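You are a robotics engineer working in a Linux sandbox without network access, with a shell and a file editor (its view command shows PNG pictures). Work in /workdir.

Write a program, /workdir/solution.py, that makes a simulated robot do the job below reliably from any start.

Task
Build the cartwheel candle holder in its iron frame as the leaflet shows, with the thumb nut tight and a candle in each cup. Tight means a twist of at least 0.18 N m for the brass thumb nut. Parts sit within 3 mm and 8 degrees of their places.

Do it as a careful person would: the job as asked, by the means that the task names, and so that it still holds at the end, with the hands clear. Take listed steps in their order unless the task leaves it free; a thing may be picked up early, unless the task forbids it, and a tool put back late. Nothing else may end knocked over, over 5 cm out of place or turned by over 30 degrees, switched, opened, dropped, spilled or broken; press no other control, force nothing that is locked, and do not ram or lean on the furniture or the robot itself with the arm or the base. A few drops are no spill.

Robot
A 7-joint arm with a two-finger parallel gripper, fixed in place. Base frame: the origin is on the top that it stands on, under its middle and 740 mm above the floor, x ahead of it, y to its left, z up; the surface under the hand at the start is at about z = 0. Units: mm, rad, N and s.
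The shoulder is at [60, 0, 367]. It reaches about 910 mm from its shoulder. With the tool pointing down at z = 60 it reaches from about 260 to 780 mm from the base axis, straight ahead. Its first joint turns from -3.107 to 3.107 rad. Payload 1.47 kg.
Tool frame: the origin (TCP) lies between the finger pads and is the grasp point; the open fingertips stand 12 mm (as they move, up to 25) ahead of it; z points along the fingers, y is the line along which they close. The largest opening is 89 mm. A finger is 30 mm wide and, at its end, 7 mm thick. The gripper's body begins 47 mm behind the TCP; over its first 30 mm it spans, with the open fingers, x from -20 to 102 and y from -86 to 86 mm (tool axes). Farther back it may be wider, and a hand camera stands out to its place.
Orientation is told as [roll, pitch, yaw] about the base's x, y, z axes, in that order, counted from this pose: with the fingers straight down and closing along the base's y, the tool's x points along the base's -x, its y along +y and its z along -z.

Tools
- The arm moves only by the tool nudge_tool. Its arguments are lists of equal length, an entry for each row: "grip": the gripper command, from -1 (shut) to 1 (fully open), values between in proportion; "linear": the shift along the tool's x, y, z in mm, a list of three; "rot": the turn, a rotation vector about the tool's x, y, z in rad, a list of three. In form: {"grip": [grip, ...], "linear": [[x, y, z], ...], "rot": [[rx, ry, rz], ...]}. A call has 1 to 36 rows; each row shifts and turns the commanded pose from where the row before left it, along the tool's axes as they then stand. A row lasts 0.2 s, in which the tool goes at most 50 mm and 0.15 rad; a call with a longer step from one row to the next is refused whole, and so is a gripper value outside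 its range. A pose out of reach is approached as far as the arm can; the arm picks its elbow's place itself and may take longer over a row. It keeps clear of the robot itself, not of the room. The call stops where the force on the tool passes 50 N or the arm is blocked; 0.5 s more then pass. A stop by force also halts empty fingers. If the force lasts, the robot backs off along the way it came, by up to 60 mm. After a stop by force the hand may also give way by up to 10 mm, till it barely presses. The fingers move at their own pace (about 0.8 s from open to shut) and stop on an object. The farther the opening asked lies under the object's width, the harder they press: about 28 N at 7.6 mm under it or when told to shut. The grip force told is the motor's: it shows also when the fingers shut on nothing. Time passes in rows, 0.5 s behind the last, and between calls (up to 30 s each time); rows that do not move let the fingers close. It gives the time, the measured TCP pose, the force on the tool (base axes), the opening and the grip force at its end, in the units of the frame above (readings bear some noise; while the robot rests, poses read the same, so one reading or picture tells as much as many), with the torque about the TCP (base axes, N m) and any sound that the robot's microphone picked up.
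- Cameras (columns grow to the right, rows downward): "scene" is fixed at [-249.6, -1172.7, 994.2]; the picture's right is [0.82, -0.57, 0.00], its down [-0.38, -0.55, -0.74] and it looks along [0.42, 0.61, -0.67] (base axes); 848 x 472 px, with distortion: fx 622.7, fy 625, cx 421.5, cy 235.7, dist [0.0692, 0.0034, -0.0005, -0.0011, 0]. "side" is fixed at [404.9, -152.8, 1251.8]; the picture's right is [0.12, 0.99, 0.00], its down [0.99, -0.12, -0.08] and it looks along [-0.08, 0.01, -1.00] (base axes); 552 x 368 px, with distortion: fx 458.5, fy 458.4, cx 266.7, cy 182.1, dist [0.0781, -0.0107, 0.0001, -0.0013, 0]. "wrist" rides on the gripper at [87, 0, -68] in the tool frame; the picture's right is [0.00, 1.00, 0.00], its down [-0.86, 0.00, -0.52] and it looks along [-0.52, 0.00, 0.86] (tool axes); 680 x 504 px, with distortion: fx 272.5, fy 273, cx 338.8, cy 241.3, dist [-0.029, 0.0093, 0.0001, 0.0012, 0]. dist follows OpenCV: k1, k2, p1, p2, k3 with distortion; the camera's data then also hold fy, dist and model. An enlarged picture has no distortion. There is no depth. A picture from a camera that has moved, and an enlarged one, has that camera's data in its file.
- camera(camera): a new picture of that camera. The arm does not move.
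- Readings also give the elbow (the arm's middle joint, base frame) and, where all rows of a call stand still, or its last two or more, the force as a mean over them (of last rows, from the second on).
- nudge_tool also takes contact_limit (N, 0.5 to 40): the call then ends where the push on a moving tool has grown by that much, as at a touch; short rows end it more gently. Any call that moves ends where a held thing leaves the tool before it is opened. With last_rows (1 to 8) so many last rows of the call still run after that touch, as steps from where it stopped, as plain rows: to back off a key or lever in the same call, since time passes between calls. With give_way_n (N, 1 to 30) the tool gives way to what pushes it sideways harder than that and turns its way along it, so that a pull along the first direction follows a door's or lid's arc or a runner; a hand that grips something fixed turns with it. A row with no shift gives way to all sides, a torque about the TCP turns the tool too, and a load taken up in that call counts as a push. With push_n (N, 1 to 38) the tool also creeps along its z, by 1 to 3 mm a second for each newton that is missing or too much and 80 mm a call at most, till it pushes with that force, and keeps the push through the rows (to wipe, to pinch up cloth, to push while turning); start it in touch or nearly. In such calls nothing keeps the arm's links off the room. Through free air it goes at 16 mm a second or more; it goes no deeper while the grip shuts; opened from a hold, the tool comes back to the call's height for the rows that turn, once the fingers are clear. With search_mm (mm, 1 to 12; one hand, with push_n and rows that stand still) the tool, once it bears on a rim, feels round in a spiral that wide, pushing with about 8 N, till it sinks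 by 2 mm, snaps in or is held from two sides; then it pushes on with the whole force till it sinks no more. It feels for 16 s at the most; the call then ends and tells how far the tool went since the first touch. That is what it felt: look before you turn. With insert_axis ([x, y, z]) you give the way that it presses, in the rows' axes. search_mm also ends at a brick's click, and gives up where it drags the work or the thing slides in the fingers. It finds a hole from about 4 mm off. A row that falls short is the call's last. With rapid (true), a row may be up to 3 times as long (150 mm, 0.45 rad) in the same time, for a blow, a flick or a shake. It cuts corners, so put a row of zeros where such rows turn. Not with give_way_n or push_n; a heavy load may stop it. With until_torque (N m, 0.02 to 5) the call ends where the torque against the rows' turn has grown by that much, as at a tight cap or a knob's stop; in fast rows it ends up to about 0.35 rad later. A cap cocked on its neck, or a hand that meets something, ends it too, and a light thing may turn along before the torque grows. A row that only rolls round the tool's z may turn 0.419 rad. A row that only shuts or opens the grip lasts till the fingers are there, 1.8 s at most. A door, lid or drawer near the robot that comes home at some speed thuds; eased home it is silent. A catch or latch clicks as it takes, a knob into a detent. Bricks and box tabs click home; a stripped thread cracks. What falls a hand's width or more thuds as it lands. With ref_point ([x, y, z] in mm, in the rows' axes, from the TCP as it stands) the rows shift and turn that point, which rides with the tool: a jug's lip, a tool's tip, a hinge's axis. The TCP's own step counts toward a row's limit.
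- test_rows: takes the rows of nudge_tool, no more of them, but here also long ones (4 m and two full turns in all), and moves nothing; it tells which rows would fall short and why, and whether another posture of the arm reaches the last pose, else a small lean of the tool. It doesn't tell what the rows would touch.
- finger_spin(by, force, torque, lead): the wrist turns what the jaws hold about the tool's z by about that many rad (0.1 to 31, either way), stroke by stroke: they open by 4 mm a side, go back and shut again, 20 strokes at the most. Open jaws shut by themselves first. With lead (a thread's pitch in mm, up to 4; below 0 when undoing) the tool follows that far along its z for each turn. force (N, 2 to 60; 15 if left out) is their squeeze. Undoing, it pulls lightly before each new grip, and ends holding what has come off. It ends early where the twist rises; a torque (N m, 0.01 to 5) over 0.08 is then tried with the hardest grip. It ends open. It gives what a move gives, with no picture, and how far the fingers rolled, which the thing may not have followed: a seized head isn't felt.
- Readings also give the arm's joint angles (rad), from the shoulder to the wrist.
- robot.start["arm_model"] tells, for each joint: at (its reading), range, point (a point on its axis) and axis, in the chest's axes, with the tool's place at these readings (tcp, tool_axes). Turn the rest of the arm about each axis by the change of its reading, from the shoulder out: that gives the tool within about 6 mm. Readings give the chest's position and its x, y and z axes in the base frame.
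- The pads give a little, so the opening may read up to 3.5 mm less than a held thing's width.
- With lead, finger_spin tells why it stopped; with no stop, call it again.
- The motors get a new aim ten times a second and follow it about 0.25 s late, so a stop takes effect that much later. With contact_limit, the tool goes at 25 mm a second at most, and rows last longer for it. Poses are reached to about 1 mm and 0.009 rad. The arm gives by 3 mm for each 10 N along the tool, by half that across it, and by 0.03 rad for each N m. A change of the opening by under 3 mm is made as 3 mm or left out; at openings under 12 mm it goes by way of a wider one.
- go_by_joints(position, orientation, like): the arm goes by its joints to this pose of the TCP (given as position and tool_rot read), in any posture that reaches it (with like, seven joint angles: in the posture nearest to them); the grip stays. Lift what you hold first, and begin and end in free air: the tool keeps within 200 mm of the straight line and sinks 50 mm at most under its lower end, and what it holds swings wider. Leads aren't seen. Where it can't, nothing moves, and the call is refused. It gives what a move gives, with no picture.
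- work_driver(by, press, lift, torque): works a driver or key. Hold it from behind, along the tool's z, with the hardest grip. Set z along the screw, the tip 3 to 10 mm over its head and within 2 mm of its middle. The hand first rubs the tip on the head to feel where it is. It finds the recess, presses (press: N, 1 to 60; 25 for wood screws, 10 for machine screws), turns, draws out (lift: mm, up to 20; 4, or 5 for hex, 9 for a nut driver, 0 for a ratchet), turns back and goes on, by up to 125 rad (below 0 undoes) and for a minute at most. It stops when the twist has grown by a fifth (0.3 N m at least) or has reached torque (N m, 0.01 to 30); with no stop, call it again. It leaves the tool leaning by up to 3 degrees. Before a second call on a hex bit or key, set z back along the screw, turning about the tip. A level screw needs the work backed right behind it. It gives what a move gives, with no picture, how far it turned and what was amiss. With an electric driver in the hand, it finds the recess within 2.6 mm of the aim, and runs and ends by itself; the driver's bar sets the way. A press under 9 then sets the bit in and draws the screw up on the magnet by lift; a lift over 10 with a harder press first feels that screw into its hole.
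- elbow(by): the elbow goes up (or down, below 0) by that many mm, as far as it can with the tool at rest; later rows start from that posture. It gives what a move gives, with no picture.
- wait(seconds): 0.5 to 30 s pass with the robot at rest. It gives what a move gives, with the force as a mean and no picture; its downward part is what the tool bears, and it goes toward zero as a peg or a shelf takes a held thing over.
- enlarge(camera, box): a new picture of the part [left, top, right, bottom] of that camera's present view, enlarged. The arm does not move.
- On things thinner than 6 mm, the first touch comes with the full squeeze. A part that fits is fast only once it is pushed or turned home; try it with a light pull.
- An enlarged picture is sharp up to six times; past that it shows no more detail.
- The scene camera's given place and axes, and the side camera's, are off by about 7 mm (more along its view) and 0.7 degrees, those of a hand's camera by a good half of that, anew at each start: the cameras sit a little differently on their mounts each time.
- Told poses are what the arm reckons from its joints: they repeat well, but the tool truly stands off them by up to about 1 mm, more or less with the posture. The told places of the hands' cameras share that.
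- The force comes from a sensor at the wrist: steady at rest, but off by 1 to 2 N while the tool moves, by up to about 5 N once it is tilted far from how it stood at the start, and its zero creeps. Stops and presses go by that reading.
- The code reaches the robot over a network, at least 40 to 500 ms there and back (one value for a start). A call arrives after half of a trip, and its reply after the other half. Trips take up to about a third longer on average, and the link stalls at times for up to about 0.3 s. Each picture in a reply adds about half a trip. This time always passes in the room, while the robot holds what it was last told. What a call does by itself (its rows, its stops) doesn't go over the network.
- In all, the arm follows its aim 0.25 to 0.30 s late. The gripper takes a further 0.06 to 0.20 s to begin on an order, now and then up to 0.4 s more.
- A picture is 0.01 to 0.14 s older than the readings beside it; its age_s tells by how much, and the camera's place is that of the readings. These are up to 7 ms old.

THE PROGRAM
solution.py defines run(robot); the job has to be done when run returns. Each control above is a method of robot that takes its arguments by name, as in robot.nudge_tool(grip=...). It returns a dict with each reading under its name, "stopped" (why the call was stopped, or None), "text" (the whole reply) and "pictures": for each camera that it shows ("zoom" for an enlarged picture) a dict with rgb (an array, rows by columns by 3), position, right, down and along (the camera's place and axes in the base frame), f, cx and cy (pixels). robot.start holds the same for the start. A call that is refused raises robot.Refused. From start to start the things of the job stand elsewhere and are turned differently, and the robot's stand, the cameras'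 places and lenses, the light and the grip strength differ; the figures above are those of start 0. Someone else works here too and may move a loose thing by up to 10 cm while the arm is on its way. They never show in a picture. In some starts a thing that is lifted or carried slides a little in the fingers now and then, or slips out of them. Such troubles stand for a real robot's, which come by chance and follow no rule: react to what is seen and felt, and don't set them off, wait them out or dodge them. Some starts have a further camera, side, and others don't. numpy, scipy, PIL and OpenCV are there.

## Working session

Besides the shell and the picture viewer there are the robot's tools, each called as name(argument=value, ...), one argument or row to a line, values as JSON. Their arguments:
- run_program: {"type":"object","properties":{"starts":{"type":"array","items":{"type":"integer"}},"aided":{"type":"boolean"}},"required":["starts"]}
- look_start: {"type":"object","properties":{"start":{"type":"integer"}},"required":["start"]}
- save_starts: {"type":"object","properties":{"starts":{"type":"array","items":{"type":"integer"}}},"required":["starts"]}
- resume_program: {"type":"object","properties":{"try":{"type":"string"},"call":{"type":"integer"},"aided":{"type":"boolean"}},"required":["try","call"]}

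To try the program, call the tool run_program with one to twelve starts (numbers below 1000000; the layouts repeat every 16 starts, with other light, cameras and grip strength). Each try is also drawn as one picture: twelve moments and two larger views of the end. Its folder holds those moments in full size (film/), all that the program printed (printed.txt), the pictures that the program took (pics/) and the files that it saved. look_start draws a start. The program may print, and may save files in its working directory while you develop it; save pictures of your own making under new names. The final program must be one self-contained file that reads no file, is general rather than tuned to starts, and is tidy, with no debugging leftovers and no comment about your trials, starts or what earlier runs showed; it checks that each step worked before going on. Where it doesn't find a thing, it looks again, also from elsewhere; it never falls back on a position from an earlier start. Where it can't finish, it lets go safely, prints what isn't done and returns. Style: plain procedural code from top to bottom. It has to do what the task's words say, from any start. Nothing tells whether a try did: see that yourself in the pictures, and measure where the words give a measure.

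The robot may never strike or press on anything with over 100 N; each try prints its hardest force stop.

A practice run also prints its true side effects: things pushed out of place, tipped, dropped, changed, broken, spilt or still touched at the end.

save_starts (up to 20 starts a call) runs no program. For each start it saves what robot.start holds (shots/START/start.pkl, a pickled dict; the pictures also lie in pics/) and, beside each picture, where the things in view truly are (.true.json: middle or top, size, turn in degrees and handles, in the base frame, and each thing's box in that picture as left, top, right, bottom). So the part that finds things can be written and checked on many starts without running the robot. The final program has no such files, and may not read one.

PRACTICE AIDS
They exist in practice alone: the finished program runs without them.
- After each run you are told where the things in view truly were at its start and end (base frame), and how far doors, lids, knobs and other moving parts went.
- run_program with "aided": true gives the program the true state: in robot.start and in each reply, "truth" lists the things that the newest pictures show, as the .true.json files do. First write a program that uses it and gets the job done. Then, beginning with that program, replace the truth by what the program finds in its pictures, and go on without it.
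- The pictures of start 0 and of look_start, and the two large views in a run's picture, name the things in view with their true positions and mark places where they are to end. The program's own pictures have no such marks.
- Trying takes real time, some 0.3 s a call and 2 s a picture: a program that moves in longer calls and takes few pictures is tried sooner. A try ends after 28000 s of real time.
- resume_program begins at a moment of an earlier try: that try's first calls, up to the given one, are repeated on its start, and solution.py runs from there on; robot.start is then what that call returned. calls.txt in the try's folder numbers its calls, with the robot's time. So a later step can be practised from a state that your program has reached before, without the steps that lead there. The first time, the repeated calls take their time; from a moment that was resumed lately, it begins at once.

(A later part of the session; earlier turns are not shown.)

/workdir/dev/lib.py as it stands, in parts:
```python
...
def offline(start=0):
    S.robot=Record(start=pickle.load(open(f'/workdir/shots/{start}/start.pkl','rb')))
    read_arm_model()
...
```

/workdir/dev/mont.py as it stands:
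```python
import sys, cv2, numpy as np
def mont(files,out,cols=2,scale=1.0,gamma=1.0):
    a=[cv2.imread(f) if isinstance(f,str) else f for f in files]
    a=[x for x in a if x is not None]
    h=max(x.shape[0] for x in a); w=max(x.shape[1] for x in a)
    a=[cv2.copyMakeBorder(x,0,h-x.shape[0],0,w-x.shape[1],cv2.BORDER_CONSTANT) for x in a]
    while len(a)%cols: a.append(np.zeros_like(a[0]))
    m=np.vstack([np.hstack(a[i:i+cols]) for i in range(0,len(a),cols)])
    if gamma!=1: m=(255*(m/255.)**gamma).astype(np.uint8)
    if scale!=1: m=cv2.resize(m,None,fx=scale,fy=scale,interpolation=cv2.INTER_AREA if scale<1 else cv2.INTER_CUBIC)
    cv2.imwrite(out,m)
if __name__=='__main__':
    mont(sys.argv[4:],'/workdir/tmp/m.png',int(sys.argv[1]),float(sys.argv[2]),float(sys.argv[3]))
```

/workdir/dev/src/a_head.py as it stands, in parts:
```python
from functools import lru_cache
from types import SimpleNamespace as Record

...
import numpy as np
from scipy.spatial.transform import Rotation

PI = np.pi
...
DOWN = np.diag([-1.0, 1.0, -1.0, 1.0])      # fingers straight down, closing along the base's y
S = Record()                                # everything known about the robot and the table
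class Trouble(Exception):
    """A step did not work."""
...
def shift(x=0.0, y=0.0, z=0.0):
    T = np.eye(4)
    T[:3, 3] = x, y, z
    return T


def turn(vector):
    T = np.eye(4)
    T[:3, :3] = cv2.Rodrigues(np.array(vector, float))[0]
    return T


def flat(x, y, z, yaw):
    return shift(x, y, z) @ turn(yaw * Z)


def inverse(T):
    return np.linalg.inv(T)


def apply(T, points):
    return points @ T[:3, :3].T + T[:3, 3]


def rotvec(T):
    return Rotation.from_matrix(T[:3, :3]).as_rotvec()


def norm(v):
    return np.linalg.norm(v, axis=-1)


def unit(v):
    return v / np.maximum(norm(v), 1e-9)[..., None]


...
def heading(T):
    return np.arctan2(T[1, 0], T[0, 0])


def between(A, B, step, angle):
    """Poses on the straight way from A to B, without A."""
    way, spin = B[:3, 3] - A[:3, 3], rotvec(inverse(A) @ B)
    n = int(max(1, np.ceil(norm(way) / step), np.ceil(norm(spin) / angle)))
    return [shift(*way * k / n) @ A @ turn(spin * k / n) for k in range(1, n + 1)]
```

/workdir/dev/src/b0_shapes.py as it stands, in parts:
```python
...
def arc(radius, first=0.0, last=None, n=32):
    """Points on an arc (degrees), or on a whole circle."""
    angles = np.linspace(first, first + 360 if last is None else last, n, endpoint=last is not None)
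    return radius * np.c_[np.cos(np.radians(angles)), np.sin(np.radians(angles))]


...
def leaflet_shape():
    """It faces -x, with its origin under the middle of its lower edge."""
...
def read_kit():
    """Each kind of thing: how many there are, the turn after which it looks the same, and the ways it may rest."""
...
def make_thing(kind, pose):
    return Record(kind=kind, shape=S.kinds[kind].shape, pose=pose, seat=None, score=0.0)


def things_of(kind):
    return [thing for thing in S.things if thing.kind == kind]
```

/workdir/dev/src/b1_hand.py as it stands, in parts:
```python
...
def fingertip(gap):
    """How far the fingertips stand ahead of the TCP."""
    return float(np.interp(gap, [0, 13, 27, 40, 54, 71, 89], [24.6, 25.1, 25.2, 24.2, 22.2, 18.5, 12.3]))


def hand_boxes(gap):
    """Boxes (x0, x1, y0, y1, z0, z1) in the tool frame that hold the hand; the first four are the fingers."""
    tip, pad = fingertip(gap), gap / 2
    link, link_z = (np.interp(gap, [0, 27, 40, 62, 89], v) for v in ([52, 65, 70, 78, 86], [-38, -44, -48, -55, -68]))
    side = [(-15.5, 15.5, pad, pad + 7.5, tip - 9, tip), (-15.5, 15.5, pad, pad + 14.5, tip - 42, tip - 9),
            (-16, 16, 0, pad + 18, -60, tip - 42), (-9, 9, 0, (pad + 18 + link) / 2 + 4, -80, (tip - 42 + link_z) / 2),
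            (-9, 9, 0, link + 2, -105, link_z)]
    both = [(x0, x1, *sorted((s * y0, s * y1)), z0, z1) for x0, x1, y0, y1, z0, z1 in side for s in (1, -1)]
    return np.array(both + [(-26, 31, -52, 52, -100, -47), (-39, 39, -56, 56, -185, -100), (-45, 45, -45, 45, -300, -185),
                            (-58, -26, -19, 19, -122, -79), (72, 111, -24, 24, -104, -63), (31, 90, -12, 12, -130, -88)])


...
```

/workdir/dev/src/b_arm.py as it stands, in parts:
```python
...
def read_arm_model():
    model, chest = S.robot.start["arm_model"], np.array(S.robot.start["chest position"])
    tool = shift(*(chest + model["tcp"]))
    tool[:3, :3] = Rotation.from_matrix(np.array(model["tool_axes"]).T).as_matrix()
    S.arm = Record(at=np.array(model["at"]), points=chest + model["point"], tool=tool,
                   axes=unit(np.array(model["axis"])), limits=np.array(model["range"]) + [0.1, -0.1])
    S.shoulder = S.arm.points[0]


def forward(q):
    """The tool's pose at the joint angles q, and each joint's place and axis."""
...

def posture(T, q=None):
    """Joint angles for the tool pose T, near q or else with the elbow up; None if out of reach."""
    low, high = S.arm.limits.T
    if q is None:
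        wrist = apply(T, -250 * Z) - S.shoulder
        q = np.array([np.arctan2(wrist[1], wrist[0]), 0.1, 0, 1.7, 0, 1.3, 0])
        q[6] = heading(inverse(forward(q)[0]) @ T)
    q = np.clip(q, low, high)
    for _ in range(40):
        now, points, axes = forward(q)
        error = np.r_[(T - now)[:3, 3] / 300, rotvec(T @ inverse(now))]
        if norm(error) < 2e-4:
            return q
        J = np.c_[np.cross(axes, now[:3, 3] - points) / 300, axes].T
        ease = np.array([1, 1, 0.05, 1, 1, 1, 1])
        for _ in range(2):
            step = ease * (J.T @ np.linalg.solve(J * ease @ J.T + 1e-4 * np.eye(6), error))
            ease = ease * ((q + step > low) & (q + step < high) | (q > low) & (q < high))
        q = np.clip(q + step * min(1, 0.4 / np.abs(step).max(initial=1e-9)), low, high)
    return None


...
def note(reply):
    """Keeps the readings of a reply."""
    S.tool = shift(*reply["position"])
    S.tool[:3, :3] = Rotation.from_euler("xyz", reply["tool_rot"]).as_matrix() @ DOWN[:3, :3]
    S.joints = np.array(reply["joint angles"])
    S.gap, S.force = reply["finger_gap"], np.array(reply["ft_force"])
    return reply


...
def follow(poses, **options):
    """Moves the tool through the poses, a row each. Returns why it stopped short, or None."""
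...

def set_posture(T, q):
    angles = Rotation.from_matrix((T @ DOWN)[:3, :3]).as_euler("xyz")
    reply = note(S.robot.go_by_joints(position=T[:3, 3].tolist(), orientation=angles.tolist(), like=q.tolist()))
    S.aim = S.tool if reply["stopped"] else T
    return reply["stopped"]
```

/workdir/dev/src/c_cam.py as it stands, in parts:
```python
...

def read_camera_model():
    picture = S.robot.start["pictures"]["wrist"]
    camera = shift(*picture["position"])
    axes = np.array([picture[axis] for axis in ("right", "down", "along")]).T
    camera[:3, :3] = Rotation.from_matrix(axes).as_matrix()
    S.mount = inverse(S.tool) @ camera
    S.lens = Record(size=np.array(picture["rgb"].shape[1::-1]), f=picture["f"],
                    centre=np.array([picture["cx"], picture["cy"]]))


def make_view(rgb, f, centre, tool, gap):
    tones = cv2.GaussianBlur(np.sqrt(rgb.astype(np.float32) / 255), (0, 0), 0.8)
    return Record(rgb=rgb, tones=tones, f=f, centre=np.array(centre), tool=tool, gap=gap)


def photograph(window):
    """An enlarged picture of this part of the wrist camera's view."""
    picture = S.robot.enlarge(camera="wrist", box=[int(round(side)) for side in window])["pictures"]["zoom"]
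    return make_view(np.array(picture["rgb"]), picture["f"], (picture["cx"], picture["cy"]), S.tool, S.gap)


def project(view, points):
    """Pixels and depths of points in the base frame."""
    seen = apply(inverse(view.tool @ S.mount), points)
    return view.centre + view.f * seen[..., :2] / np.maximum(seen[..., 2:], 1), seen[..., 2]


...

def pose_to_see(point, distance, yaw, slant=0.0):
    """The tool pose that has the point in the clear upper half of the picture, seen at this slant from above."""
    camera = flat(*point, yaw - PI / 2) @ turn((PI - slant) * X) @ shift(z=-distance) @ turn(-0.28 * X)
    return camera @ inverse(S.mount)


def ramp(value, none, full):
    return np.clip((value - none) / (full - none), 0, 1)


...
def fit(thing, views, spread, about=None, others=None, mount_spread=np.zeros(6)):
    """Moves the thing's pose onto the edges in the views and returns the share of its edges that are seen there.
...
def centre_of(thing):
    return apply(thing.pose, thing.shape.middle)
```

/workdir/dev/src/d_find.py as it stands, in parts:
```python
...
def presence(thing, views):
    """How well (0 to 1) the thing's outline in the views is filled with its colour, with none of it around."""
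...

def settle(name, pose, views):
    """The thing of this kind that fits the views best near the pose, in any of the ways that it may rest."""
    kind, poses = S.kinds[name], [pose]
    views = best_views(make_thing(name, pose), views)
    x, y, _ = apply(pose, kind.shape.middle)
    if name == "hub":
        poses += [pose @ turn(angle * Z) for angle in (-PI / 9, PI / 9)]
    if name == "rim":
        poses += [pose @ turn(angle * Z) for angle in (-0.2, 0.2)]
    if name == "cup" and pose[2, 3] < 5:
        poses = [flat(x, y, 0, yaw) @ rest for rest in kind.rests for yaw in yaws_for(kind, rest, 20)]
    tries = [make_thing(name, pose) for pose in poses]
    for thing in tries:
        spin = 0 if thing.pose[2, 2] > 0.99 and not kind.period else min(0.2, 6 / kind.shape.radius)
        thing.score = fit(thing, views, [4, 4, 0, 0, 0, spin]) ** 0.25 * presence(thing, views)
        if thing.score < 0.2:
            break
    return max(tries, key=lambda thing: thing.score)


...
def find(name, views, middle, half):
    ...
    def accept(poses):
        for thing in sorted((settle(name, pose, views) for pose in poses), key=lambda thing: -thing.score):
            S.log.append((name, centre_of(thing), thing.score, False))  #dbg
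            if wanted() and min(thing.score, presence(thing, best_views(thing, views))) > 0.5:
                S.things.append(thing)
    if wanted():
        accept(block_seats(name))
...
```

```bash
cd /workdir && python3 - <<'E'
p='dev/src/a_head.py'; s=open(p).read()
s=s.replace("from functools import lru_cache\n","import heapq\nfrom functools import lru_cache\nfrom itertools import product\n")
s=s.replace("from scipy.spatial.transform","from scipy.spatial import cKDTree, distance\nfrom scipy.spatial.transform")
open(p,'w').write(s)

p='dev/src/b1_hand.py'; s=open(p).read()
s=s.replace("(-16, 16, 0, pad + 18, -60, tip - 42), (-9, 9, 0, (pad","(-16, 16, min(pad, 10), pad + 18, -60, tip - 42), (-9, 9, 10, (pad")
open(p,'w').write(s)

p='dev/src/b_arm.py'; s=open(p).read()
s=s.replace('''    S.shoulder = S.arm.points[0]
''','''    S.arm.limits[3, 0] = 0.68               # the elbow is never quite straight
    S.shoulder = S.arm.points[0]
''')
s=s.replace('''def posture(T, q=None):
    """Joint angles for the tool pose T, near q or else with the elbow up; None if out of reach."""
    low, high = S.arm.limits.T
    if q is None:
        wrist = apply(T, -250 * Z) - S.shoulder
        q = np.array([np.arctan2(wrist[1], wrist[0]), 0.1, 0, 1.7, 0, 1.3, 0])
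''','''def posture(T, q=None, swing=0.0):
    """Joint angles for the tool pose T, near q or else with the elbow up and swung aside; None if out of reach."""
    low, high = S.arm.limits.T
    wrist = apply(T, -247 * Z) - S.shoulder
    if norm(wrist) > 722:
        return None
    if q is None:
        q = np.array([np.arctan2(wrist[1], wrist[0]) - 0.7 * swing, 0.1, swing, 1.7, 0, 1.3, 0])
''')
s=s.replace('''    S.gap, S.force = reply["finger_gap"], np.array(reply["ft_force"])
''','''    S.gap, S.force = reply["finger_gap"], np.array(reply["ft_force"])
    debug_reply(reply)  #dbg
''')
s=s.replace('''def set_posture''','''def set_opening(opening):
    S.opening = opening
    follow([S.aim])


def set_posture''')
open(p,'w').write(s)

p='dev/src/c_cam.py'; s=open(p).read()
a=s.index('def read_camera_model'); b=s.index('def make_view')
s=s[:a]+'''def camera_pose(picture):
    camera = shift(*picture["position"])
    camera[:3, :3] = Rotation.from_matrix(np.array([picture[axis] for axis in ("right", "down", "along")]).T).as_matrix()
    return camera


def read_camera_model():
    picture = S.robot.start["pictures"]["wrist"]
    S.mount = S.told_mount = inverse(S.tool) @ camera_pose(picture)
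    S.lens = Record(size=np.array(picture["rgb"].shape[1::-1]), f=picture["f"],
                    centre=np.array([picture["cx"], picture["cy"]]))


'''+s[b:]
a=s.index('def photograph'); b=s.index('def project')
s=s[:a]+'''def photograph(points, margin):
    """An enlarged picture from the wrist camera that shows the points and this many mm around them."""
    seen = apply(inverse(S.tool @ S.mount), np.atleast_2d(points))
    depth = np.maximum(seen[:, 2:], 40)
    low = (S.lens.centre + S.lens.f * (seen[:, :2] - margin) / depth).min(0).clip(0, S.lens.size)
    high = (S.lens.centre + S.lens.f * (seen[:, :2] + margin) / depth).max(0).clip(0, S.lens.size)
    half = max(0.2, ((high - low) / S.lens.size).max()) * S.lens.size / 2
    middle = np.clip((low + high) / 2, half, S.lens.size - half)
    window = np.rint(np.r_[middle - half, middle + half]).astype(int).tolist()
    picture = S.robot.enlarge(camera="wrist", box=window)["pictures"]["zoom"]
    tool = camera_pose(picture) @ inverse(S.told_mount)
    view = make_view(np.array(picture["rgb"]), picture["f"], (picture["cx"], picture["cy"]), tool, S.gap)
    debug_view(view)  #dbg
    return view


'''+s[b:]
s=s.replace("def pose_to_see(point, distance, yaw, slant=0.0):","def pose_to_see(point, reach, yaw, slant=0.0):").replace("shift(z=-distance)","shift(z=-reach)")
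open(p,'w').write(s)

p='dev/src/d_find.py'; s=open(p).read()
s=s.replace('''    if name == "rim":
        poses += [pose @ turn(angle * Z) for angle in (-0.2, 0.2)]
''','')
s=s.replace('''        spin = 0 if thing.pose[2, 2] > 0.99 and not kind.period else min(0.2, 6 / kind.shape.radius)
        thing.score = fit(thing, views, [4, 4, 0, 0, 0, spin]) ** 0.25 * presence(thing, views)
        if thing.score < 0.2:
''','''        if refit(thing, views, 4) < 0.2:
''')
s=s.replace('''def settle(''','''def refit(thing, views, doubt):
    """Slides and turns a resting thing onto its picture; returns how sure it is that it is there."""
    kind = S.kinds[thing.kind]
    spin = 0 if thing.pose[2, 2] > 0.99 and not kind.period else doubt * min(0.05, 1.5 / kind.shape.radius)
    if thing.kind == "rim" and doubt > 2:
        fit(thing, views, [doubt, doubt, 0, 0, 0, spin])
        fit(thing, views, [0, 0, 0, 0, 0, doubt / 25], about=thing.pose)
    thing.score = fit(thing, views, [doubt, doubt, 0, 0, 0, spin]) ** 0.25 * presence(thing, views)
    return thing.score


def settle(''')
s=s.replace("            S.log.append((name, centre_of(thing), thing.score, False))  #dbg\n","            debug_find(thing)  #dbg\n")
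s=s.replace("> 0.5:\n                S.things.append(thing)",'> (0.25 if name == "frame" else 0.5):\n                S.things.append(thing)')
open(p,'w').write(s)

p='dev/src/b0_shapes.py'; s=open(p).read()
s=s.replace('''def things_of(kind):''','''def forget(thing):
    S.things = [other for other in S.things if other is not thing]


def things_of(kind):''')
open(p,'w').write(s)
E
cat > dev/src/e_plan.py <<'E'
# ---------------------------------------------------------------- planning free ways

def map_obstacles(ignored=None):
    """Collects points on everything that the arm has to avoid."""
    S.cloud = np.vstack([apply(thing.pose, thing.shape.cloud) for thing in S.things if thing is not ignored])
    S.tree = cKDTree(S.cloud)
    S.tall = S.cloud[(S.cloud[:, 2] > 60) & (norm(S.cloud[:, :2] - S.shoulder[:2]) > 70)][::3]


def room(T, gap, load=None):
    """How far (mm, up to 30) the hand and its load, given as points, stay from the table and the obstacles."""
    boxes = hand_boxes(gap)
    middles, halves = (boxes[:, 1::2] + boxes[:, ::2]) / 2, (boxes[:, 1::2] - boxes[:, ::2]) / 2
    halves[4:] += 3
    points = apply(inverse(T), S.cloud)
    points = points[(np.abs(points - [25, 0, -135]) < [115, 115, 190]).all(1)]
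    free = min(distance.cdist(points - middle, [[0, 0, 0]], "chebyshev").min(initial=30) if False else
               (np.abs(points - middle) - half).max(1).min(initial=30) for middle, half in zip(middles, halves))
    free = min(free, (apply(T, middles)[:, 2] - halves @ np.abs(T[2, :3])).min())
    if load is not None:
        load = apply(T, load)
        free = min(free, S.tree.query(load, distance_upper_bound=33)[0].min() - 2.5, load[:, 2].min())
    return free


def arm_room(q):
    T, joints, _ = forward(q)
    spine = np.vstack([np.linspace(a, b, 7) for a, b in zip(joints[[1, 3, 5]], [*joints[[3, 5]], apply(T, -230 * Z)])])
    return distance.cdist(spine, S.tall).min() - 70


def reach(T):
    """A posture for the tool pose in which the arm is clear of everything, or None."""
    for swing in (0, 0.7, -0.7, 1.4, -1.4):
        q = posture(T, swing=swing)
        if q is not None and arm_room(q) > 0:
            return q
        if q is None and norm(T[:2, 3] - S.shoulder[:2]) > 450:
            return None
    return None


def way_up(T, q, height, gap, load):
    """The corners of a way from T up to the height, if need be after a step aside, and the posture at its end."""
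    for side in [(0, 0), *arc(35, n=8), *arc(80, n=8)]:
        corner = shift(*side) @ T
        top = shift(z=max(0, height - T[2, 3])) @ corner
        end = posture(top, q)
        if end is not None and all(room(P, gap, load) > 0.5 for P in between(T, corner, 15, 1) + between(corner, top, 20, 1)):
            if room(top, gap, load) > 15 or height <= T[2, 3]:
                return [corner, top], end
    return None


def sweep(first, last):
    """Postures from the first to the last, close enough for a row each."""
    steps = max(np.abs(last - first).max() / 0.12, np.abs(last - first)[:4].sum() / 0.07)
    return list(np.linspace(first, last, 2 + int(steps))[1:])


def route(goal, q, gap, load):
    """The lowest free way from the present pose to the goal with the posture q, as poses; None if there is none."""
    start = posture(S.aim, S.joints)
    start = S.joints if start is None else start
    margin = min(15, room(S.aim, gap, load) - 1, room(goal, gap, load) - 1) if norm((goal - S.aim)[:3, 3]) < 80 else 15
    for height in (0, 100, 140, 190, 250, 320, 400):
        out = way_up(S.aim, start, height, gap, load)
        back = out and way_up(goal, q, height, gap, load)
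        for mix in [(0.5, 0.5, 0.5), *product((0, 1), repeat=3)][:-1] if back else []:
            via = out[1] + (back[1] - out[1]) * np.repeat(mix, [1, 5, 1])
            postures = sweep(out[1], via) + sweep(via, back[1])
            if all(room(forward(p)[0], gap, load) > margin and arm_room(p) > -5 for p in postures[::-1]):
                return out[0] + [forward(p)[0] for p in postures] + back[0][::-1] + [goal]
    return None


def load_points(part, held):
    return apply(held, part.shape.cloud[::1 + len(part.shape.cloud) // 700])


def travel(goal):
    """Brings the tool to the goal, round whatever is in the way."""
    map_obstacles(S.load)
    q = reach(goal)
    way = q is not None and route(goal, q, max(S.gap, S.opening), S.load and load_points(S.load, S.held))
    if not way:
        raise Trouble("there is no free way")
    stopped = follow([P for A, B in zip([S.aim] + way, way) for P in between(A, B, 40, 0.14)] + [goal])
    debug_travel(goal, q, way, stopped)  #dbg
    if stopped:
        raise Trouble(f"the arm was stopped on its way: {stopped}")
    if not arrived(goal) and (set_posture(goal, q) or follow([goal]) or not arrived(goal)):
        raise Trouble("the arm did not get where it should")


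def arrived(goal):
    return norm((S.tool - goal)[:3, 3]) < 4 and norm(rotvec(inverse(goal) @ S.tool)) < 0.04


# ---------------------------------------------------------------- choosing grips and seats

# For each kind of part: its width between the fingers, how low on it they may reach, and how deep it sits in its seat.
PARTS = dict(rim=Record(width=29, low=14.5, depth=22), hub=Record(width=56, low=8, depth=51),
             spoke=Record(width=15, low=-5.5, depth=15), washer=Record(width=22, low=4.5, depth=25),
             nut=Record(width=28, low=3.5, depth=12), cup=Record(width=28, low=16, depth=9),
             candle=Record(width=22, low=52, depth=23))
HOVER = 7                                   # mm between a part and its seat before it goes in


def make_seats():
    """The seats, each with its pose on the thing that bears it."""
    def seats(kind, supports, *poses):
        return [Record(kind=kind, support=support, offset=pose, part=None) for support in supports for pose in poses]
    frame = [Record(part=things_of("frame")[0])]
    rims = seats("rim", frame, *[turn(k * 2 * PI / 3 * Z) @ shift(0.3, 0, 12) for k in range(3)])
    cups = seats("cup", rims, shift(126, 0, 17))
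    S.seats = (rims + seats("hub", frame, flat(0, 0, 12, PI / 6))
               + seats("spoke", rims, *[turn(angle * Z) @ shift(70.4, 0, 19) for angle in (-PI / 6, PI / 6)])
               + seats("washer", frame, shift(z=38)) + seats("nut", frame, shift(z=51))
               + cups + seats("candle", cups, shift(z=13)))


def seat_pose(seat):
    return seat.support.part.pose @ seat.offset


def ranked(options, price):
    """Yields the options, given as (cost, option), by cost plus price; a price of None rules an option out."""
    queue = sorted((cost + S.whim * S.dice.random(), n, False) for n, (cost, _) in enumerate(options))
    while queue:
        cost, n, priced = heapq.heappop(queue)
        extra = None if priced else price(options[n][1])
        if priced:
            yield options[n][1]
        elif extra is not None:
            heapq.heappush(queue, (cost + extra, n, True))


def effort(T, width, play, lift):
    """What it costs to grip or let go at the tool pose T, with this play for the fingers; None if it cannot be done."""
    roomy = room(shift(z=4) @ T, width + play)
    if min(roomy, room(T, width), room(T, width + play), room(shift(z=lift) @ T, width + play)) < 0.5:
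        return None
    q = reach(T)
    if q is None or posture(shift(z=lift) @ T, q) is None:
        return None
    return 2 * ramp(roomy, 5, 0) + abs(q[2]) + 2 * ramp(q[3], 1.1, 0.68) + 0.1 * abs(q[6]) + ramp(abs(q[6]), 2.3, 2.95)


def grips(part):
    """Ways to grip the part, as (cost, (the tool's pose, the play of the open fingers))."""
    sizes, options = PARTS[part.kind], []
    places = dict(rim=[(3 * abs(a), turn(a * Z) @ flat(125.5, 0, 0, PI / 2)) for a in np.linspace(-0.6, 0.6, 9)],
                  spoke=[(abs(x) / 25, shift(x)) for x in (0, -15, 15, -28, 28)])
    turns = [(0, turn(a * Z)) for a in np.linspace(0, PI, 3 if part.kind == "hub" else 12, endpoint=False)]
    for (cost, place), flip, lean in product(places.get(part.kind, turns), (0, PI), np.linspace(-0.8, 0.8, 9)):
        height = sizes.low + 10 * np.cos(lean) + 15.5 * abs(np.sin(lean))
        T = part.pose @ place @ flat(0, 0, height, flip) @ turn(lean * Y) @ DOWN @ shift(z=10 - fingertip(sizes.width))
        corners = [(x, y * (sizes.width / 2 + 15), fingertip(sizes.width)) for x in (-15.5, 15.5) for y in (-1, 1)]
        rise = max(0, 1.5 - apply(T, np.array(corners))[:, 2].min())
        slant = np.arccos(np.clip(-T[2, 2], -1, 1))
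        if slant < 0.9 and rise < 10 and (part.kind != "nut" or abs(lean) < 0.01):
            cost += 2 * abs(lean) + 2 * slant + 8 * abs(T[2, 1])
            options += [(cost + extra, (shift(z=rise) @ T, play)) for extra, play in ((0, 18), (1, 9))]
    return options


def placings(part, held):
    """Yields the free seats for the part, held like this, each with the turn that it may be given; the best first."""
    sizes, period = PARTS[part.kind], S.kinds[part.kind].period or PI / 12
    options = [(0, (seat, turn(angle * Z))) for seat in S.seats if seat.kind == part.kind and seat.part is None
               for angle in np.arange(0, 2 * PI - 0.01, period)]

    def price(option):
        T = seat_pose(option[0]) @ option[1] @ inverse(held)
        return effort(T, sizes.width, 8, sizes.depth + HOVER)
    return ranked(options, price)


def choose_grip(part, bias=0.0):
    """The best grip that also serves to seat the part, as (tool pose, play), or None. The bias favours the present turn."""
    map_obstacles(part)
    options = [(cost + bias * norm(rotvec(inverse(S.aim) @ T)), (T, play)) for cost, (T, play) in grips(part)]
    for T, play in ranked(options, lambda option: effort(option[0], PARTS[part.kind].width, option[1], 45)):
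        if next(placings(part, inverse(T) @ part.pose), None):
            return T, play
    return None


E
python3 - <<'E'
p='/workdir/dev/src/e_plan.py'; s=open(p).read()
s=s.replace('''    free = min(distance.cdist(points - middle, [[0, 0, 0]], "chebyshev").min(initial=30) if False else
               (np.abs(points - middle) - half).max(1).min(initial=30) for middle, half in zip(middles, halves))
''','''    points = np.ascontiguousarray(points.T, np.float32)
    free = min((np.abs(points - middle[:, None]) - half[:, None]).max(0).min(initial=30) for middle, half in zip(middles, halves))
''')
s=s.replace("            cost += 2 * abs(lean) + 2 * slant + 8 * abs(T[2, 1])\n            options += [(cost + extra,","            awkward = cost + 2 * abs(lean) + 2 * slant + 8 * abs(T[2, 1])\n            options += [(awkward + extra,")
open(p,'w').write(s)
E
cat > tmp/t5.py <<'E'
exec(open('/workdir/dev/lib.py').read())
import time
offline(0)
for s in map(int,sys.argv[1:]):
    read_kit(); S.whim=0; S.dice=np.random.default_rng(0); S.load=None
    for k,p in pickle.load(open(f'tmp/things{s}.pkl','rb'))[1:]:
        S.things.append(Record(kind=k,shape=leaflet_shape(),pose=p,seat=None) if k=='leaflet' else make_thing(k,p))
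    make_seats(); S.aim=flat(400,0,400,PI)@DOWN; S.joints=posture(S.aim); out=[]; t00=time.time()
    for k in PARTS:
        for part in sorted(things_of(k),key=lambda t:-norm(centre_of(t)[:2]-S.shoulder[:2])):
            t=time.time(); g=choose_grip(part)
            if g is None: out.append(f'{k} NOGRIP {centre_of(part).round()} {time.time()-t:.0f}s'); seat=[x for x in S.seats if x.kind==k and x.part is None][0]; sp=np.eye(4)
            else:
                T,play=g; held=inverse(T)@part.pose; q=reach(T)
                seat,sp=next(placings(part,held)); P=seat_pose(seat)@sp@inverse(held)
                H=shift(z=PARTS[k].depth+HOVER)@P; q2=reach(H)
                S.aim=shift(z=20)@T; S.joints=q
                way=route(H,q2,PARTS[k].width,load_points(part,held))
                lean=np.arccos(-T[2,2].clip(-1,1)); off=apply(inverse(part.pose),apply(T,15*Z))
                txt=f'{k} lean{lean:.1f} play{play} off{off[:2].round()} q3 {q[2]:.1f} {q2[2]:.1f} '+('NOWAY' if way is None else 'h%d'%max(p[2,3] for p in way))+f' {time.time()-t:.0f}s'
                if lean>.1 or play<18 or way is None or abs(q[2])>.4 or abs(q2[2])>.4 or time.time()-t>3 or (k=='rim' and abs(off[1])>5) or max(p[2,3] for p in way)>260: out.append(txt)
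            seat.part=part; part.seat=seat; part.pose=seat_pose(seat)@sp
    print('START',s,round(time.time()-t00),'s'); print('\n'.join('    '+o for o in out))
E
cat > dev/debug.py <<'E'
def debug_reply(reply): pass
def debug_view(view): pass
def debug_find(thing): S.log.append((thing.kind, centre_of(thing), thing.score, False))
def debug_travel(*a): pass
E
echo "exec(open('/workdir/dev/debug.py').read())" >> dev/lib.py; mv dev/debug.py dev/nodebug.py; sed -i 's#dev/debug.py#dev/nodebug.py#' dev/lib.py
export OMP_NUM_THREADS=1 OPENBLAS_NUM_THREADS=1
(timeout 500 python3 tmp/t5.py 13 17 18 19 20 22 23 > tmp/a.txt 2>&1 &  timeout 500 python3 tmp/t5.py 24 25 26 28 30 31 > tmp/b.txt 2>&1; wait); cat tmp/a.txt tmp/b.txt
```

```text
START 13 30 s
    rim lean0.0 play18 off[113. -55.] q3 0.0 -0.0 h102 1s
    spoke lean0.0 play18 off[0. 0.] q3 0.0 0.8 h400 4s
    spoke lean0.0 play18 off[ 0. -0.] q3 0.0 1.2 NOWAY 4s
    washer lean0.0 play18 off[0. 0.] q3 0.6 -0.0 h100 2s
    cup lean0.5 play18 off[-0. -0.] q3 -0.0 -0.0 h143 1s
    candle lean0.0 play18 off[0. 0.] q3 0.0 -1.2 h308 2s
Traceback (most recent call last):
  File "/workdir/tmp/t5.py", line 20, in <module>
    txt=f'{k} lean{lean:.1f} play{play} off{off[:2].round()} q3 {q[2]:.1f} {q2[2]:.1f} '+('NOWAY' if way is None else 'h%d'%max(p[2,3] for p in way))+f' {time.time()-t:.0f}s'
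                                                                            ~~^^^
TypeError: 'NoneType' object is not subscriptable
START 24 30 s
    rim lean0.0 play18 off[113. -55.] q3 0.0 -0.0 h145 1s
    spoke lean0.2 play18 off[-0.  0.] q3 0.0 -0.1 h105 1s
    spoke lean0.0 play18 off[-0.  0.] q3 -0.0 0.7 h320 4s
    spoke lean0.0 play18 off[0. 0.] q3 0.0 1.1 h320 2s
    nut lean0.0 play18 off[0. 0.] q3 0.6 -0.0 h100 2s
    cup lean0.0 play18 off[0. 0.] q3 0.0 1.4 NOWAY 2s
    candle lean0.0 play18 off[ 0. -0.] q3 -0.0 -0.0 h223 3s
    candle lean0.0 play18 off[0. 0.] q3 0.0 -1.2 h289 2s
START 25 26 s
    rim lean0.0 play18 off[126.   0.] q3 0.4 0.0 h149 1s
    spoke lean0.2 play18 off[0. 0.] q3 0.0 -0.2 h175 1s
    cup lean0.8 play18 off[-0.  0.] q3 0.1 -0.0 h140 7s
START 26 81 s
    rim lean0.0 play18 off[113. -55.] q3 0.0 -0.0 h102 1s
    hub lean0.0 play18 off[-0.  0.] q3 0.6 -0.0 h143 1s
    spoke lean0.0 play18 off[-0.  0.] q3 0.0 1.1 h320 4s
    spoke lean0.0 play18 off[ 0. -0.] q3 0.0 1.3 h400 3s
    nut lean0.0 play18 off[0. 0.] q3 0.6 -0.0 h100 2s
    cup lean0.2 play18 off[-0.  0.] q3 -0.0 0.1 h220 4s
    cup lean0.0 play18 off[0. 0.] q3 -0.0 -0.0 h189 3s
    cup lean0.0 play18 off[ 0. -0.] q3 -0.0 1.5 NOWAY 2s
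    candle lean0.0 play18 off[ 0. -0.] q3 -0.0 0.0 h201 6s
    candle lean0.0 play18 off[-0.  0.] q3 -0.0 -0.0 h225 5s
    candle lean0.2 play18 off[ 0. -0.] q3 -0.0 -0.0 h226 43s
START 28 45 s
    rim lean0.0 play18 off[124. -19.] q3 0.0 -0.0 h100 0s
    spoke NOGRIP [ 318. -694.    8.] 2s
    cup lean0.1 play18 off[-0.  0.] q3 -0.0 0.0 h140 4s
    cup lean0.0 play18 off[0. 0.] q3 -0.0 0.0 h101 3s
    cup lean0.2 play18 off[ 0. -0.] q3 -0.0 -0.0 h104 18s
    candle lean0.0 play18 off[0. 0.] q3 -0.0 0.4 NOWAY 2s
START 30 73 s
    rim lean0.0 play18 off[124.  19.] q3 0.0 0.0 h140 1s
    rim lean0.0 play18 off[126.   0.] q3 0.0 1.6 h145 0s
    spoke NOGRIP [ 442. -722.    8.] 1s
    spoke lean0.4 play18 off[ 0. -0.] q3 0.0 -0.0 h109 1s
    cup lean0.4 play18 off[-0.  0.] q3 -0.0 -0.0 h152 5s
    cup lean0.7 play18 off[0. 0.] q3 0.0 0.0 h100 3s
    cup lean0.0 play18 off[0. 0.] q3 0.0 1.5 h209 2s
    candle lean0.2 play18 off[-0.  0.] q3 0.0 0.0 h208 4s
    candle lean0.0 play18 off[0. 0.] q3 -0.0 -0.0 h210 5s
    candle lean0.2 play18 off[ 0. -0.] q3 0.0 0.0 h244 43s
Traceback (most recent call last):
  File "/workdir/tmp/t5.py", line 20, in <module>
    txt=f'{k} lean{lean:.1f} play{play} off{off[:2].round()} q3 {q[2]:.1f} {q2[2]:.1f} '+('NOWAY' if way is None else 'h%d'%max(p[2,3] for p in way))+f' {time.time()-t:.0f}s'
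                                                                            ~~^^^
TypeError: 'NoneType' object is not subscriptable
```

```bash
cd /workdir && python3 - <<'E'
p='/workdir/dev/src/e_plan.py'; s=open(p).read()
a=s.index('def way_up'); b=s.index('def load_points')
s=s[:a]+'''def way_up(T, q, height, gap, load):
    """The corners of a way from T up to the height, if need be after a step aside; None if there is none."""
    for side in [(0, 0), *arc(35, n=8), *arc(80, n=8)] if height > T[2, 3] else []:
        corner = shift(*side) @ T
        top = shift(z=height - T[2, 3]) @ corner
        if room(top, gap, load) > 12 and posture(top, q) is not None:
            if all(room(P, gap, load) > 0.5 for P in between(T, corner, 15, 1) + between(corner, top, 20, 1)):
                return [corner, top]
    return None if height > T[2, 3] else [T]


def to_polar(T):
    """A pose as its azimuth round the shoulder, its radius, its height, its lean (two values) and its turn."""
    x, y = T[:2, 3] - S.shoulder[:2]
    azimuth = np.arctan2(y, x)
    local = turn(-azimuth * Z) @ T
    lean = np.cross(local[:3, 2], Z)
    lean = unit(lean) * np.arccos(np.clip(-local[2, 2], -1, 1))
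    return np.array([azimuth, np.hypot(x, y), T[2, 3], *lean[:2], heading(turn(-lean) @ local)])


def from_polar(polar):
    azimuth, radius, z, *lean, spin = polar
    return flat(*S.shoulder[:2], z, azimuth) @ shift(radius) @ turn([*lean, 0]) @ turn((spin + PI) * Z) @ DOWN


def sweep(first, last):
    """Poses from one polar pose to another, close enough for a row each."""
    steps = norm((last - first) / [36 / max(first[1], last[1]), 36, 36, 0.13, 0.13, 0.13])
    return [from_polar(polar) for polar in np.linspace(first, last, 2 + int(steps))[1:]]


def is_free(poses, q, gap, load, margin):
    """Whether the arm, starting in the posture q, can follow the poses with this much room."""
    if any(room(T, gap, load) < margin for T in poses[::-1]):
        return False
    for T in poses:
        q = posture(T, q)
        if q is None or arm_room(q) < -5:
            return False
    return True


def route(goal, q, gap, load):
    """The lowest free way from the present pose to the goal with the posture q, as poses; None if there is none."""
    direct = between(S.aim, goal, 15, 0.14)
    if len(direct) < 9 and is_free(direct, S.joints, gap, load, min(8, room(S.aim, gap, load) - 1, room(goal, gap, load) - 1)):
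        return [goal]
    for height in (0, 100, 140, 190, 250, 320, 400):
        out = way_up(S.aim, S.joints, height, gap, load)
        back = out and way_up(goal, q, height, gap, load)
        if not back:
            continue
        first, last = to_polar(out[-1]), to_polar(back[-1])
        last[5] += 2 * PI * np.rint((first[5] - last[5] + S.joints[6] - q[6]) / (2 * PI))
        for mix in [(0.5, 0.5, 0.5), *product((0, 1), repeat=3)][:-1]:
            for least in (0, 330):
                via = first + (last - first) * np.repeat(mix, [1, 4, 1])
                via[1] = max(via[1], least)
                poses = sweep(first, via) + sweep(via, last)
                if is_free(poses, S.joints, gap, load, 12):
                    return out + out[-1:] + poses + back[::-1] + [goal]
    return None


'''+s[b:]
a=s.index('def ranked'); 
s=s[:a]+'''def ranked(options, price):
    """Yields the options by their cost, with their price added; a price of None rules an option out."""
    queue = sorted((option.cost + S.whim * S.dice.random(), n, False) for n, option in enumerate(options))
    while queue:
        cost, n, priced = heapq.heappop(queue)
        extra = None if priced else price(options[n])
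        if priced:
            options[n].cost = cost
            yield options[n]
        elif extra is not None:
            heapq.heappush(queue, (cost + extra, n, True))


def effort(T, width, play, lift):
    """What it costs to grip or let go at the tool pose T, with this play for the fingers; None if it cannot be done."""
    above = shift(z=lift) @ T
    if room(T, width + play) < 0.5 or room(T, width) < 0.5 or room(above, width + play) < 0.5:
        return None
    low = reach(T)
    q = None if low is None else reach(above)
    if q is None or np.abs(q - low).max() > 0.8:
        return None
    strain = abs(q[2]) + 2 * ramp(low[3], 1.1, 0.68) + ramp(q[3], 2.8, 3.1) + 0.1 * abs(q[6]) + ramp(abs(q[6]), 2.3, 2.95)
    return strain + 2 * ramp(room(shift(z=4) @ T, width + play), 5, 0)


def grips(part):
    """The ways to grip the part: the tool's pose, the play of the open fingers and how the part is then held.

    A far spoke may be taken askew: the fingers turn it as they close."""
    sizes, options = PARTS[part.kind], []
    turns = [(0, turn(a * Z), 0) for a in np.linspace(0, PI, 3 if part.kind == "hub" else 12, endpoint=False)]
    places = dict(rim=[(3 * abs(a), turn(a * Z) @ flat(125.5, 0, 0, PI / 2), 0) for a in np.linspace(-0.6, 0.6, 9)],
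                  spoke=[(abs(x) / 25 + 5 * abs(skew), shift(x), skew)
                         for x in (0, -14, 14, -26, 26) for skew in (0, -0.4, 0.4, -0.8, 0.8)])
    corners = np.array([(x, y * (sizes.width / 2 + 15), fingertip(sizes.width)) for x in (-15.5, 15.5) for y in (-1, 1)])
    leans = [0] if part.kind == "nut" else np.linspace(-0.8, 0.8, 9)
    for (cost, place, skew), flip, lean in product(places.get(part.kind, turns), (0, PI), leans):
        height = sizes.low + 10 * np.cos(lean) + 15.5 * abs(np.sin(lean))
        gripped = part.pose @ place @ turn(skew * Z) @ inverse(place)
        T = gripped @ place @ flat(0, 0, height, flip) @ turn(lean * Y) @ DOWN @ shift(z=10 - fingertip(sizes.width))
        rise, slant = max(0, 1.5 - apply(T, corners)[:, 2].min()), np.arccos(np.clip(-T[2, 2], -1, 1))
        if slant < 0.9 and rise < 10:
            T, awkward = shift(z=rise) @ T, cost + 1.5 * abs(lean) + 1.5 * slant + 8 * abs(T[2, 1])
            options += [Record(cost=awkward + extra, tool=T, play=play + 45 * abs(skew), held=inverse(T) @ gripped)
                        for extra, play in ((0, 18), (1, 9))]
    return options


def choose_seat(part, held):
    """The best free seat for the part, held like this, with the turn that it is given there; None if none will do."""
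    sizes, period = PARTS[part.kind], S.kinds[part.kind].period or PI / 12
    options = [Record(cost=norm(seat_pose(seat)[:2, 3] - S.shoulder[:2]) / 1000, seat=seat, spin=turn(angle * Z))
               for seat in S.seats if seat.kind == part.kind and seat.part is None
               for angle in np.arange(0, 2 * PI - 0.01, period)]

    def price(option):
        return effort(seat_pose(option.seat) @ option.spin @ inverse(held), sizes.width, 8, sizes.depth + HOVER)
    return next(ranked(options, price), None)


def choose_grip(part, loyalty=0.0):
    """The best grip that also serves to seat the part, or None. Loyalty favours the turn that the hand has now."""
    map_obstacles(part)
    options, seats = grips(part), {}
    for option in options:
        option.cost += loyalty * norm(rotvec(inverse(S.aim) @ option.tool))

    def price(option):
        picking = effort(option.tool, PARTS[part.kind].width, option.play, 45)
        if picking is None:
            return None
        key = inverse(option.held)[slice(0, 3) if S.kinds[part.kind].period else 2].round(1) + 0.0
        if key.tobytes() not in seats:
            seats[key.tobytes()] = choose_seat(part, option.held)
        return seats[key.tobytes()] and picking + seats[key.tobytes()].cost
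    return next(ranked(options, price), None)


'''
open(p,'w').write(s)
p='tmp/t5.py'; s=open(p).read()
s=s.replace("T,play=g; held=inverse(T)@part.pose;","T,play,held=g.tool,g.play,g.held;").replace("seat,sp=next(placings(part,held));","o=choose_seat(part,held); seat,sp=o.seat,o.spin;").replace("play<18","play!=18")
open(p,'w').write(s)
E
python3 - <<'E'
exec(open('/workdir/dev/lib.py').read())
offline(0)
T=flat(300,200,100,2.0)@turn([.2,.3,0])@DOWN
print(np.abs(from_polar(to_polar(T))-T).max(), to_polar(T), posture(T))
T=T@turn(.3*Z); print(to_polar(T), posture(T))
E
export OMP_NUM_THREADS=1 OPENBLAS_NUM_THREADS=1
(timeout 500 python3 tmp/t5.py 13 17 18 19 20 22 23 > tmp/a.txt 2>&1 &  timeout 500 python3 tmp/t5.py 24 25 26 28 30 31 > tmp/b.txt 2>&1; wait); cat tmp/a.txt tmp/b.txt | sed 's/off\[-\? \?-\?0\. \+-\?0\.\]//; s/play18.0//'
```

```text
5.684341886080802e-14 [  0.69 312.55 100.    -0.24   0.27  -1.84] [ 0.8   0.2  -0.    2.55 -0.31  0.71  2.21]
[  0.69 312.55 100.    -0.24   0.27  -2.14] [ 0.8   0.2  -0.    2.55 -0.31  0.71  2.51]
START 13 41 s
    rim lean0.2 play18 off[125.   0.] q3 -0.1 -0.0 h140 2s
    rim lean0.2 play18 off[120. -37.] q3 0.0 0.0 h100 2s
    hub lean0.2 play18 off[-0. -1.] q3 0.0 -0.0 h140 3s
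    spoke lean0.2 play18  q3 -0.0 0.0 h100 3s
    spoke lean0.2 play18  q3 0.0 -0.0 h100 1s
    washer lean0.2 play18  q3 0.0 -0.0 h140 4s
    cup lean0.1 play18  q3 -0.0 0.0 h140 3s
    cup lean0.3 play18  q3 -0.1 -0.0 h140 2s
    candle lean0.2 play18  q3 0.0 -0.0 h190 4s
    candle lean0.4 play18  q3 -0.0 -0.0 h190 4s
START 17 72 s
    rim lean0.2 play18 off[124.  19.] q3 -0.2 -0.0 NOWAY 2s
    rim lean0.4 play18 off[126.  -0.] q3 0.0 0.0 h100 3s
    hub lean0.2 play18 off[-0. -1.] q3 -0.0 -0.0 h140 2s
    spoke lean0.6 play18  q3 -0.1 -0.1 h140 4s
    spoke lean0.4 play9 off[26.  0.] q3 -0.0 -0.0 h140 3s
    spoke lean0.0 play18  q3 0.0 0.0 h100 3s
    spoke lean0.2 play18  q3 -0.0 -0.0 h100 2s
    cup lean0.1 play18  q3 -0.0 -0.0 h100 13s
    cup lean0.0 play18  q3 0.0 0.0 h100 6s
    candle lean0.0 play18  q3 -0.0 -0.0 h190 6s
    candle lean0.0 play18  q3 -0.0 0.0 h190 6s
    candle lean0.4 play18  q3 0.0 0.0 h190 11s
START 18 59 s
    rim lean0.2 play18 off[126.   0.] q3 0.1 -0.0 h140 3s
    rim lean0.4 play18 off[126.  -0.] q3 0.0 0.0 h100 2s
    spoke lean0.4 play36.0  q3 -0.0 -0.0 h100 4s
    spoke lean0.2 play18  q3 -0.0 0.1 h100 3s
    spoke lean0.2 play18  q3 0.1 0.0 h100 2s
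    cup lean0.0 play18  q3 -0.0 0.0 h190 4s
    cup lean0.1 play18  q3 0.0 0.0 h100 9s
    candle lean0.0 play18  q3 -0.0 -0.0 h190 7s
    candle lean0.0 play18  q3 -0.0 0.0 h190 3s
    candle lean0.2 play18  q3 -0.0 -0.0 h190 9s
START 19 46 s
    rim lean0.2 play18 off[126.  -0.] q3 0.0 0.0 h140 2s
    rim lean0.4 play18 off[126.  -0.] q3 -0.0 0.0 h100 2s
    hub lean0.6 play18 off[-2. -0.] q3 0.3 0.0 h140 1s
    spoke lean0.6 play18  q3 0.0 0.0 h140 6s
    spoke lean0.0 play18  q3 -0.0 0.0 h100 5s
    cup lean0.4 play18  q3 -0.0 0.0 h100 4s
    cup lean0.3 play18  q3 0.0 -0.0 h140 3s
    cup lean0.7 play18  q3 0.0 0.0 h100 4s
    candle lean0.2 play18  q3 0.0 0.0 h190 5s
    candle lean0.2 play18  q3 0.0 -0.0 h190 3s
START 20 50 s
    rim lean0.2 play18 off[125.  -0.] q3 0.0 0.1 h140 3s
    rim lean0.4 play18 off[126.  -0.] q3 0.0 0.0 h100 2s
    hub lean0.0 play18  q3 0.0 0.0 h140 3s
    spoke lean0.6 play18 off[14.  0.] q3 0.1 -0.0 h140 4s
    cup lean0.4 play18  q3 0.0 -0.0 h140 7s
    cup lean0.2 play18  q3 0.0 -0.1 h100 5s
    cup lean0.2 play18  q3 -0.0 -0.3 h100 4s
    candle lean0.2 play18  q3 -0.0 -0.0 h190 6s
START 22 58 s
    rim lean0.2 play18 off[126.   0.] q3 -0.1 -0.0 h140 2s
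    rim lean0.2 play18 off[124. -19.] q3 0.0 -0.0 h100 1s
    hub lean0.2 play18 off[1. 0.] q3 0.7 0.0 h140 3s
    spoke lean0.0 play9  q3 0.0 0.0 h100 6s
    spoke lean0.0 play18  q3 0.0 0.0 h100 3s
    spoke lean0.2 play18  q3 -0.0 -0.0 h100 2s
    washer lean0.0 play18  q3 0.0 -0.0 h100 4s
    nut lean0.0 play18  q3 0.6 -0.0 h100 2s
    cup lean0.2 play18  q3 0.0 0.0 h190 6s
    cup lean0.0 play18  q3 -0.0 -0.0 h100 4s
    cup lean0.2 play18  q3 0.0 -0.0 h140 4s
    candle lean0.0 play18  q3 -0.0 0.0 h190 3s
    candle lean0.0 play18  q3 -0.0 -0.0 h190 7s
    candle lean0.2 play18  q3 -0.0 -0.0 h190 5s
START 23 46 s
    rim lean0.4 play18 off[126.  -0.] q3 0.0 0.0 h100 2s
    spoke lean0.6 play18  q3 -0.0 -0.0 h100 3s
    spoke lean0.4 play18  q3 -0.0 0.0 h100 2s
    cup NOGRIP [ 457. -667.   18.] 2s
    cup lean0.0 play18  q3 -0.0 0.0 h140 3s
    cup lean0.1 play18  q3 0.0 -0.0 h140 6s
    candle lean0.2 play18  q3 -0.0 -0.0 h190 6s
    candle lean0.2 play18  q3 -0.0 0.0 h190 7s
START 24 49 s
    rim lean0.2 play18 off[125.   0.] q3 -0.1 -0.0 h140 2s
    rim lean0.2 play18 off[120. -37.] q3 0.0 0.0 h190 2s
    hub lean0.2 play18 off[1. 0.] q3 -0.0 -0.0 h140 3s
    spoke lean0.2 play18  q3 0.0 -0.0 h190 3s
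    spoke lean0.2 play18  q3 -0.0 0.0 h100 3s
    spoke lean0.4 play18  q3 0.0 0.0 h100 2s
    washer lean0.0 play18  q3 -0.0 -0.0 h100 3s
    nut lean0.0 play18  q3 0.6 -0.0 h100 2s
    cup lean0.0 play18  q3 0.0 -0.0 h100 3s
    cup lean0.2 play18  q3 0.0 -0.0 h140 4s
    candle lean0.0 play18  q3 0.0 -0.0 h190 5s
    candle lean0.4 play18  q3 -0.0 0.0 h190 7s
START 25 47 s
    rim lean0.2 play18 off[126.  -0.] q3 0.0 0.0 h140 2s
    rim lean0.4 play18 off[126.  -0.] q3 0.0 -0.0 h100 1s
    spoke lean0.4 play18  q3 0.0 -0.0 h100 3s
    cup lean0.8 play18  q3 0.1 -0.0 h140 9s
    cup lean0.1 play18  q3 -0.0 -0.0 h100 5s
    candle lean0.2 play18  q3 -0.0 -0.0 h190 5s
    candle lean0.2 play18  q3 -0.0 0.0 h190 3s
START 26 78 s
    rim lean0.2 play18 off[125.  -0.] q3 0.0 0.2 h140 2s
    rim lean0.2 play18 off[120. -37.] q3 0.0 -0.0 h100 2s
    hub lean0.2 play18 off[1. 0.] q3 0.6 -0.0 h140 5s
    spoke lean0.0 play18  q3 0.0 0.0 h100 3s
    spoke lean0.0 play18  q3 0.0 0.0 h100 3s
    spoke lean0.2 play18  q3 -0.0 0.0 h100 4s
    spoke lean0.2 play18  q3 0.0 -0.0 h100 2s
    washer lean0.0 play18  q3 -0.0 -0.0 h100 4s
    nut lean0.0 play18  q3 0.6 -0.0 h100 2s
    cup lean0.2 play18  q3 -0.0 0.1 h140 7s
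    cup lean0.2 play18  q3 -0.0 -0.0 h190 8s
    cup lean0.2 play18  q3 -0.0 -0.0 h140 5s
    candle lean0.0 play18  q3 -0.0 0.0 h190 7s
    candle lean0.2 play18  q3 0.0 -0.0 h190 11s
    candle lean0.4 play18  q3 -0.0 -0.0 h190 10s
START 28 50 s
    rim lean0.4 play18 off[126.  -0.] q3 0.0 0.0 h100 2s
    spoke lean0.4 play36.0  q3 0.0 -0.0 h100 10s
    spoke lean0.2 play18  q3 0.1 -0.0 h100 1s
    cup lean0.1 play18  q3 -0.0 0.0 h100 6s
    cup lean0.2 play18  q3 -0.0 -0.0 h100 3s
    candle lean0.0 play18  q3 -0.0 0.0 h190 3s
    candle lean0.0 play18  q3 -0.0 0.0 h190 3s
    candle lean0.2 play18  q3 -0.0 -0.0 h190 5s
START 30 74 s
    rim lean0.0 play18 off[124.  19.] q3 0.0 0.0 h140 1s
    rim lean0.2 play18 off[126.  -0.] q3 0.0 0.0 h100 2s
    rim lean0.2 play18 off[126.  -0.] q3 0.0 -0.1 h100 3s
    hub lean0.0 play18  q3 -0.0 0.0 h140 3s
    spoke lean0.6 play54.0  q3 0.0 -0.1 h140 8s
    spoke lean0.4 play18  q3 0.0 -0.0 h100 2s
    spoke lean0.2 play18  q3 -0.0 0.0 h100 2s
    cup lean0.6 play18  q3 0.1 -0.0 h190 10s
    cup lean0.1 play18  q3 0.0 -0.0 h100 8s
    candle lean0.2 play18  q3 0.0 -0.0 h190 9s
    candle lean0.0 play18  q3 -0.0 0.0 h190 6s
    candle lean0.2 play18  q3 0.0 0.0 h190 12s
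START 31 75 s
    rim lean0.2 play18 off[126.   0.] q3 0.2 -0.0 h140 3s
    rim lean0.4 play18 off[126.  -0.] q3 0.0 0.0 h100 4s
    hub lean0.2 play18 off[-1.  0.] q3 0.0 -0.0 h140 2s
    spoke lean0.4 play18  q3 0.0 -0.0 h100 6s
    washer lean0.0 play18  q3 0.0 -0.0 h100 4s
    nut NOGRIP [ 89. 226.  12.] 0s
    cup lean0.8 play18  q3 -0.0 -0.1 h100 8s
    cup lean0.0 play18  q3 -0.0 0.0 h190 8s
    cup lean0.4 play18  q3 0.0 0.0 h140 9s
    candle lean0.0 play18  q3 -0.0 -0.0 h190 5s
    candle lean0.0 play18  q3 -0.0 0.0 h190 5s
    candle lean0.4 play18  q3 0.0 0.0 h190 13s
```

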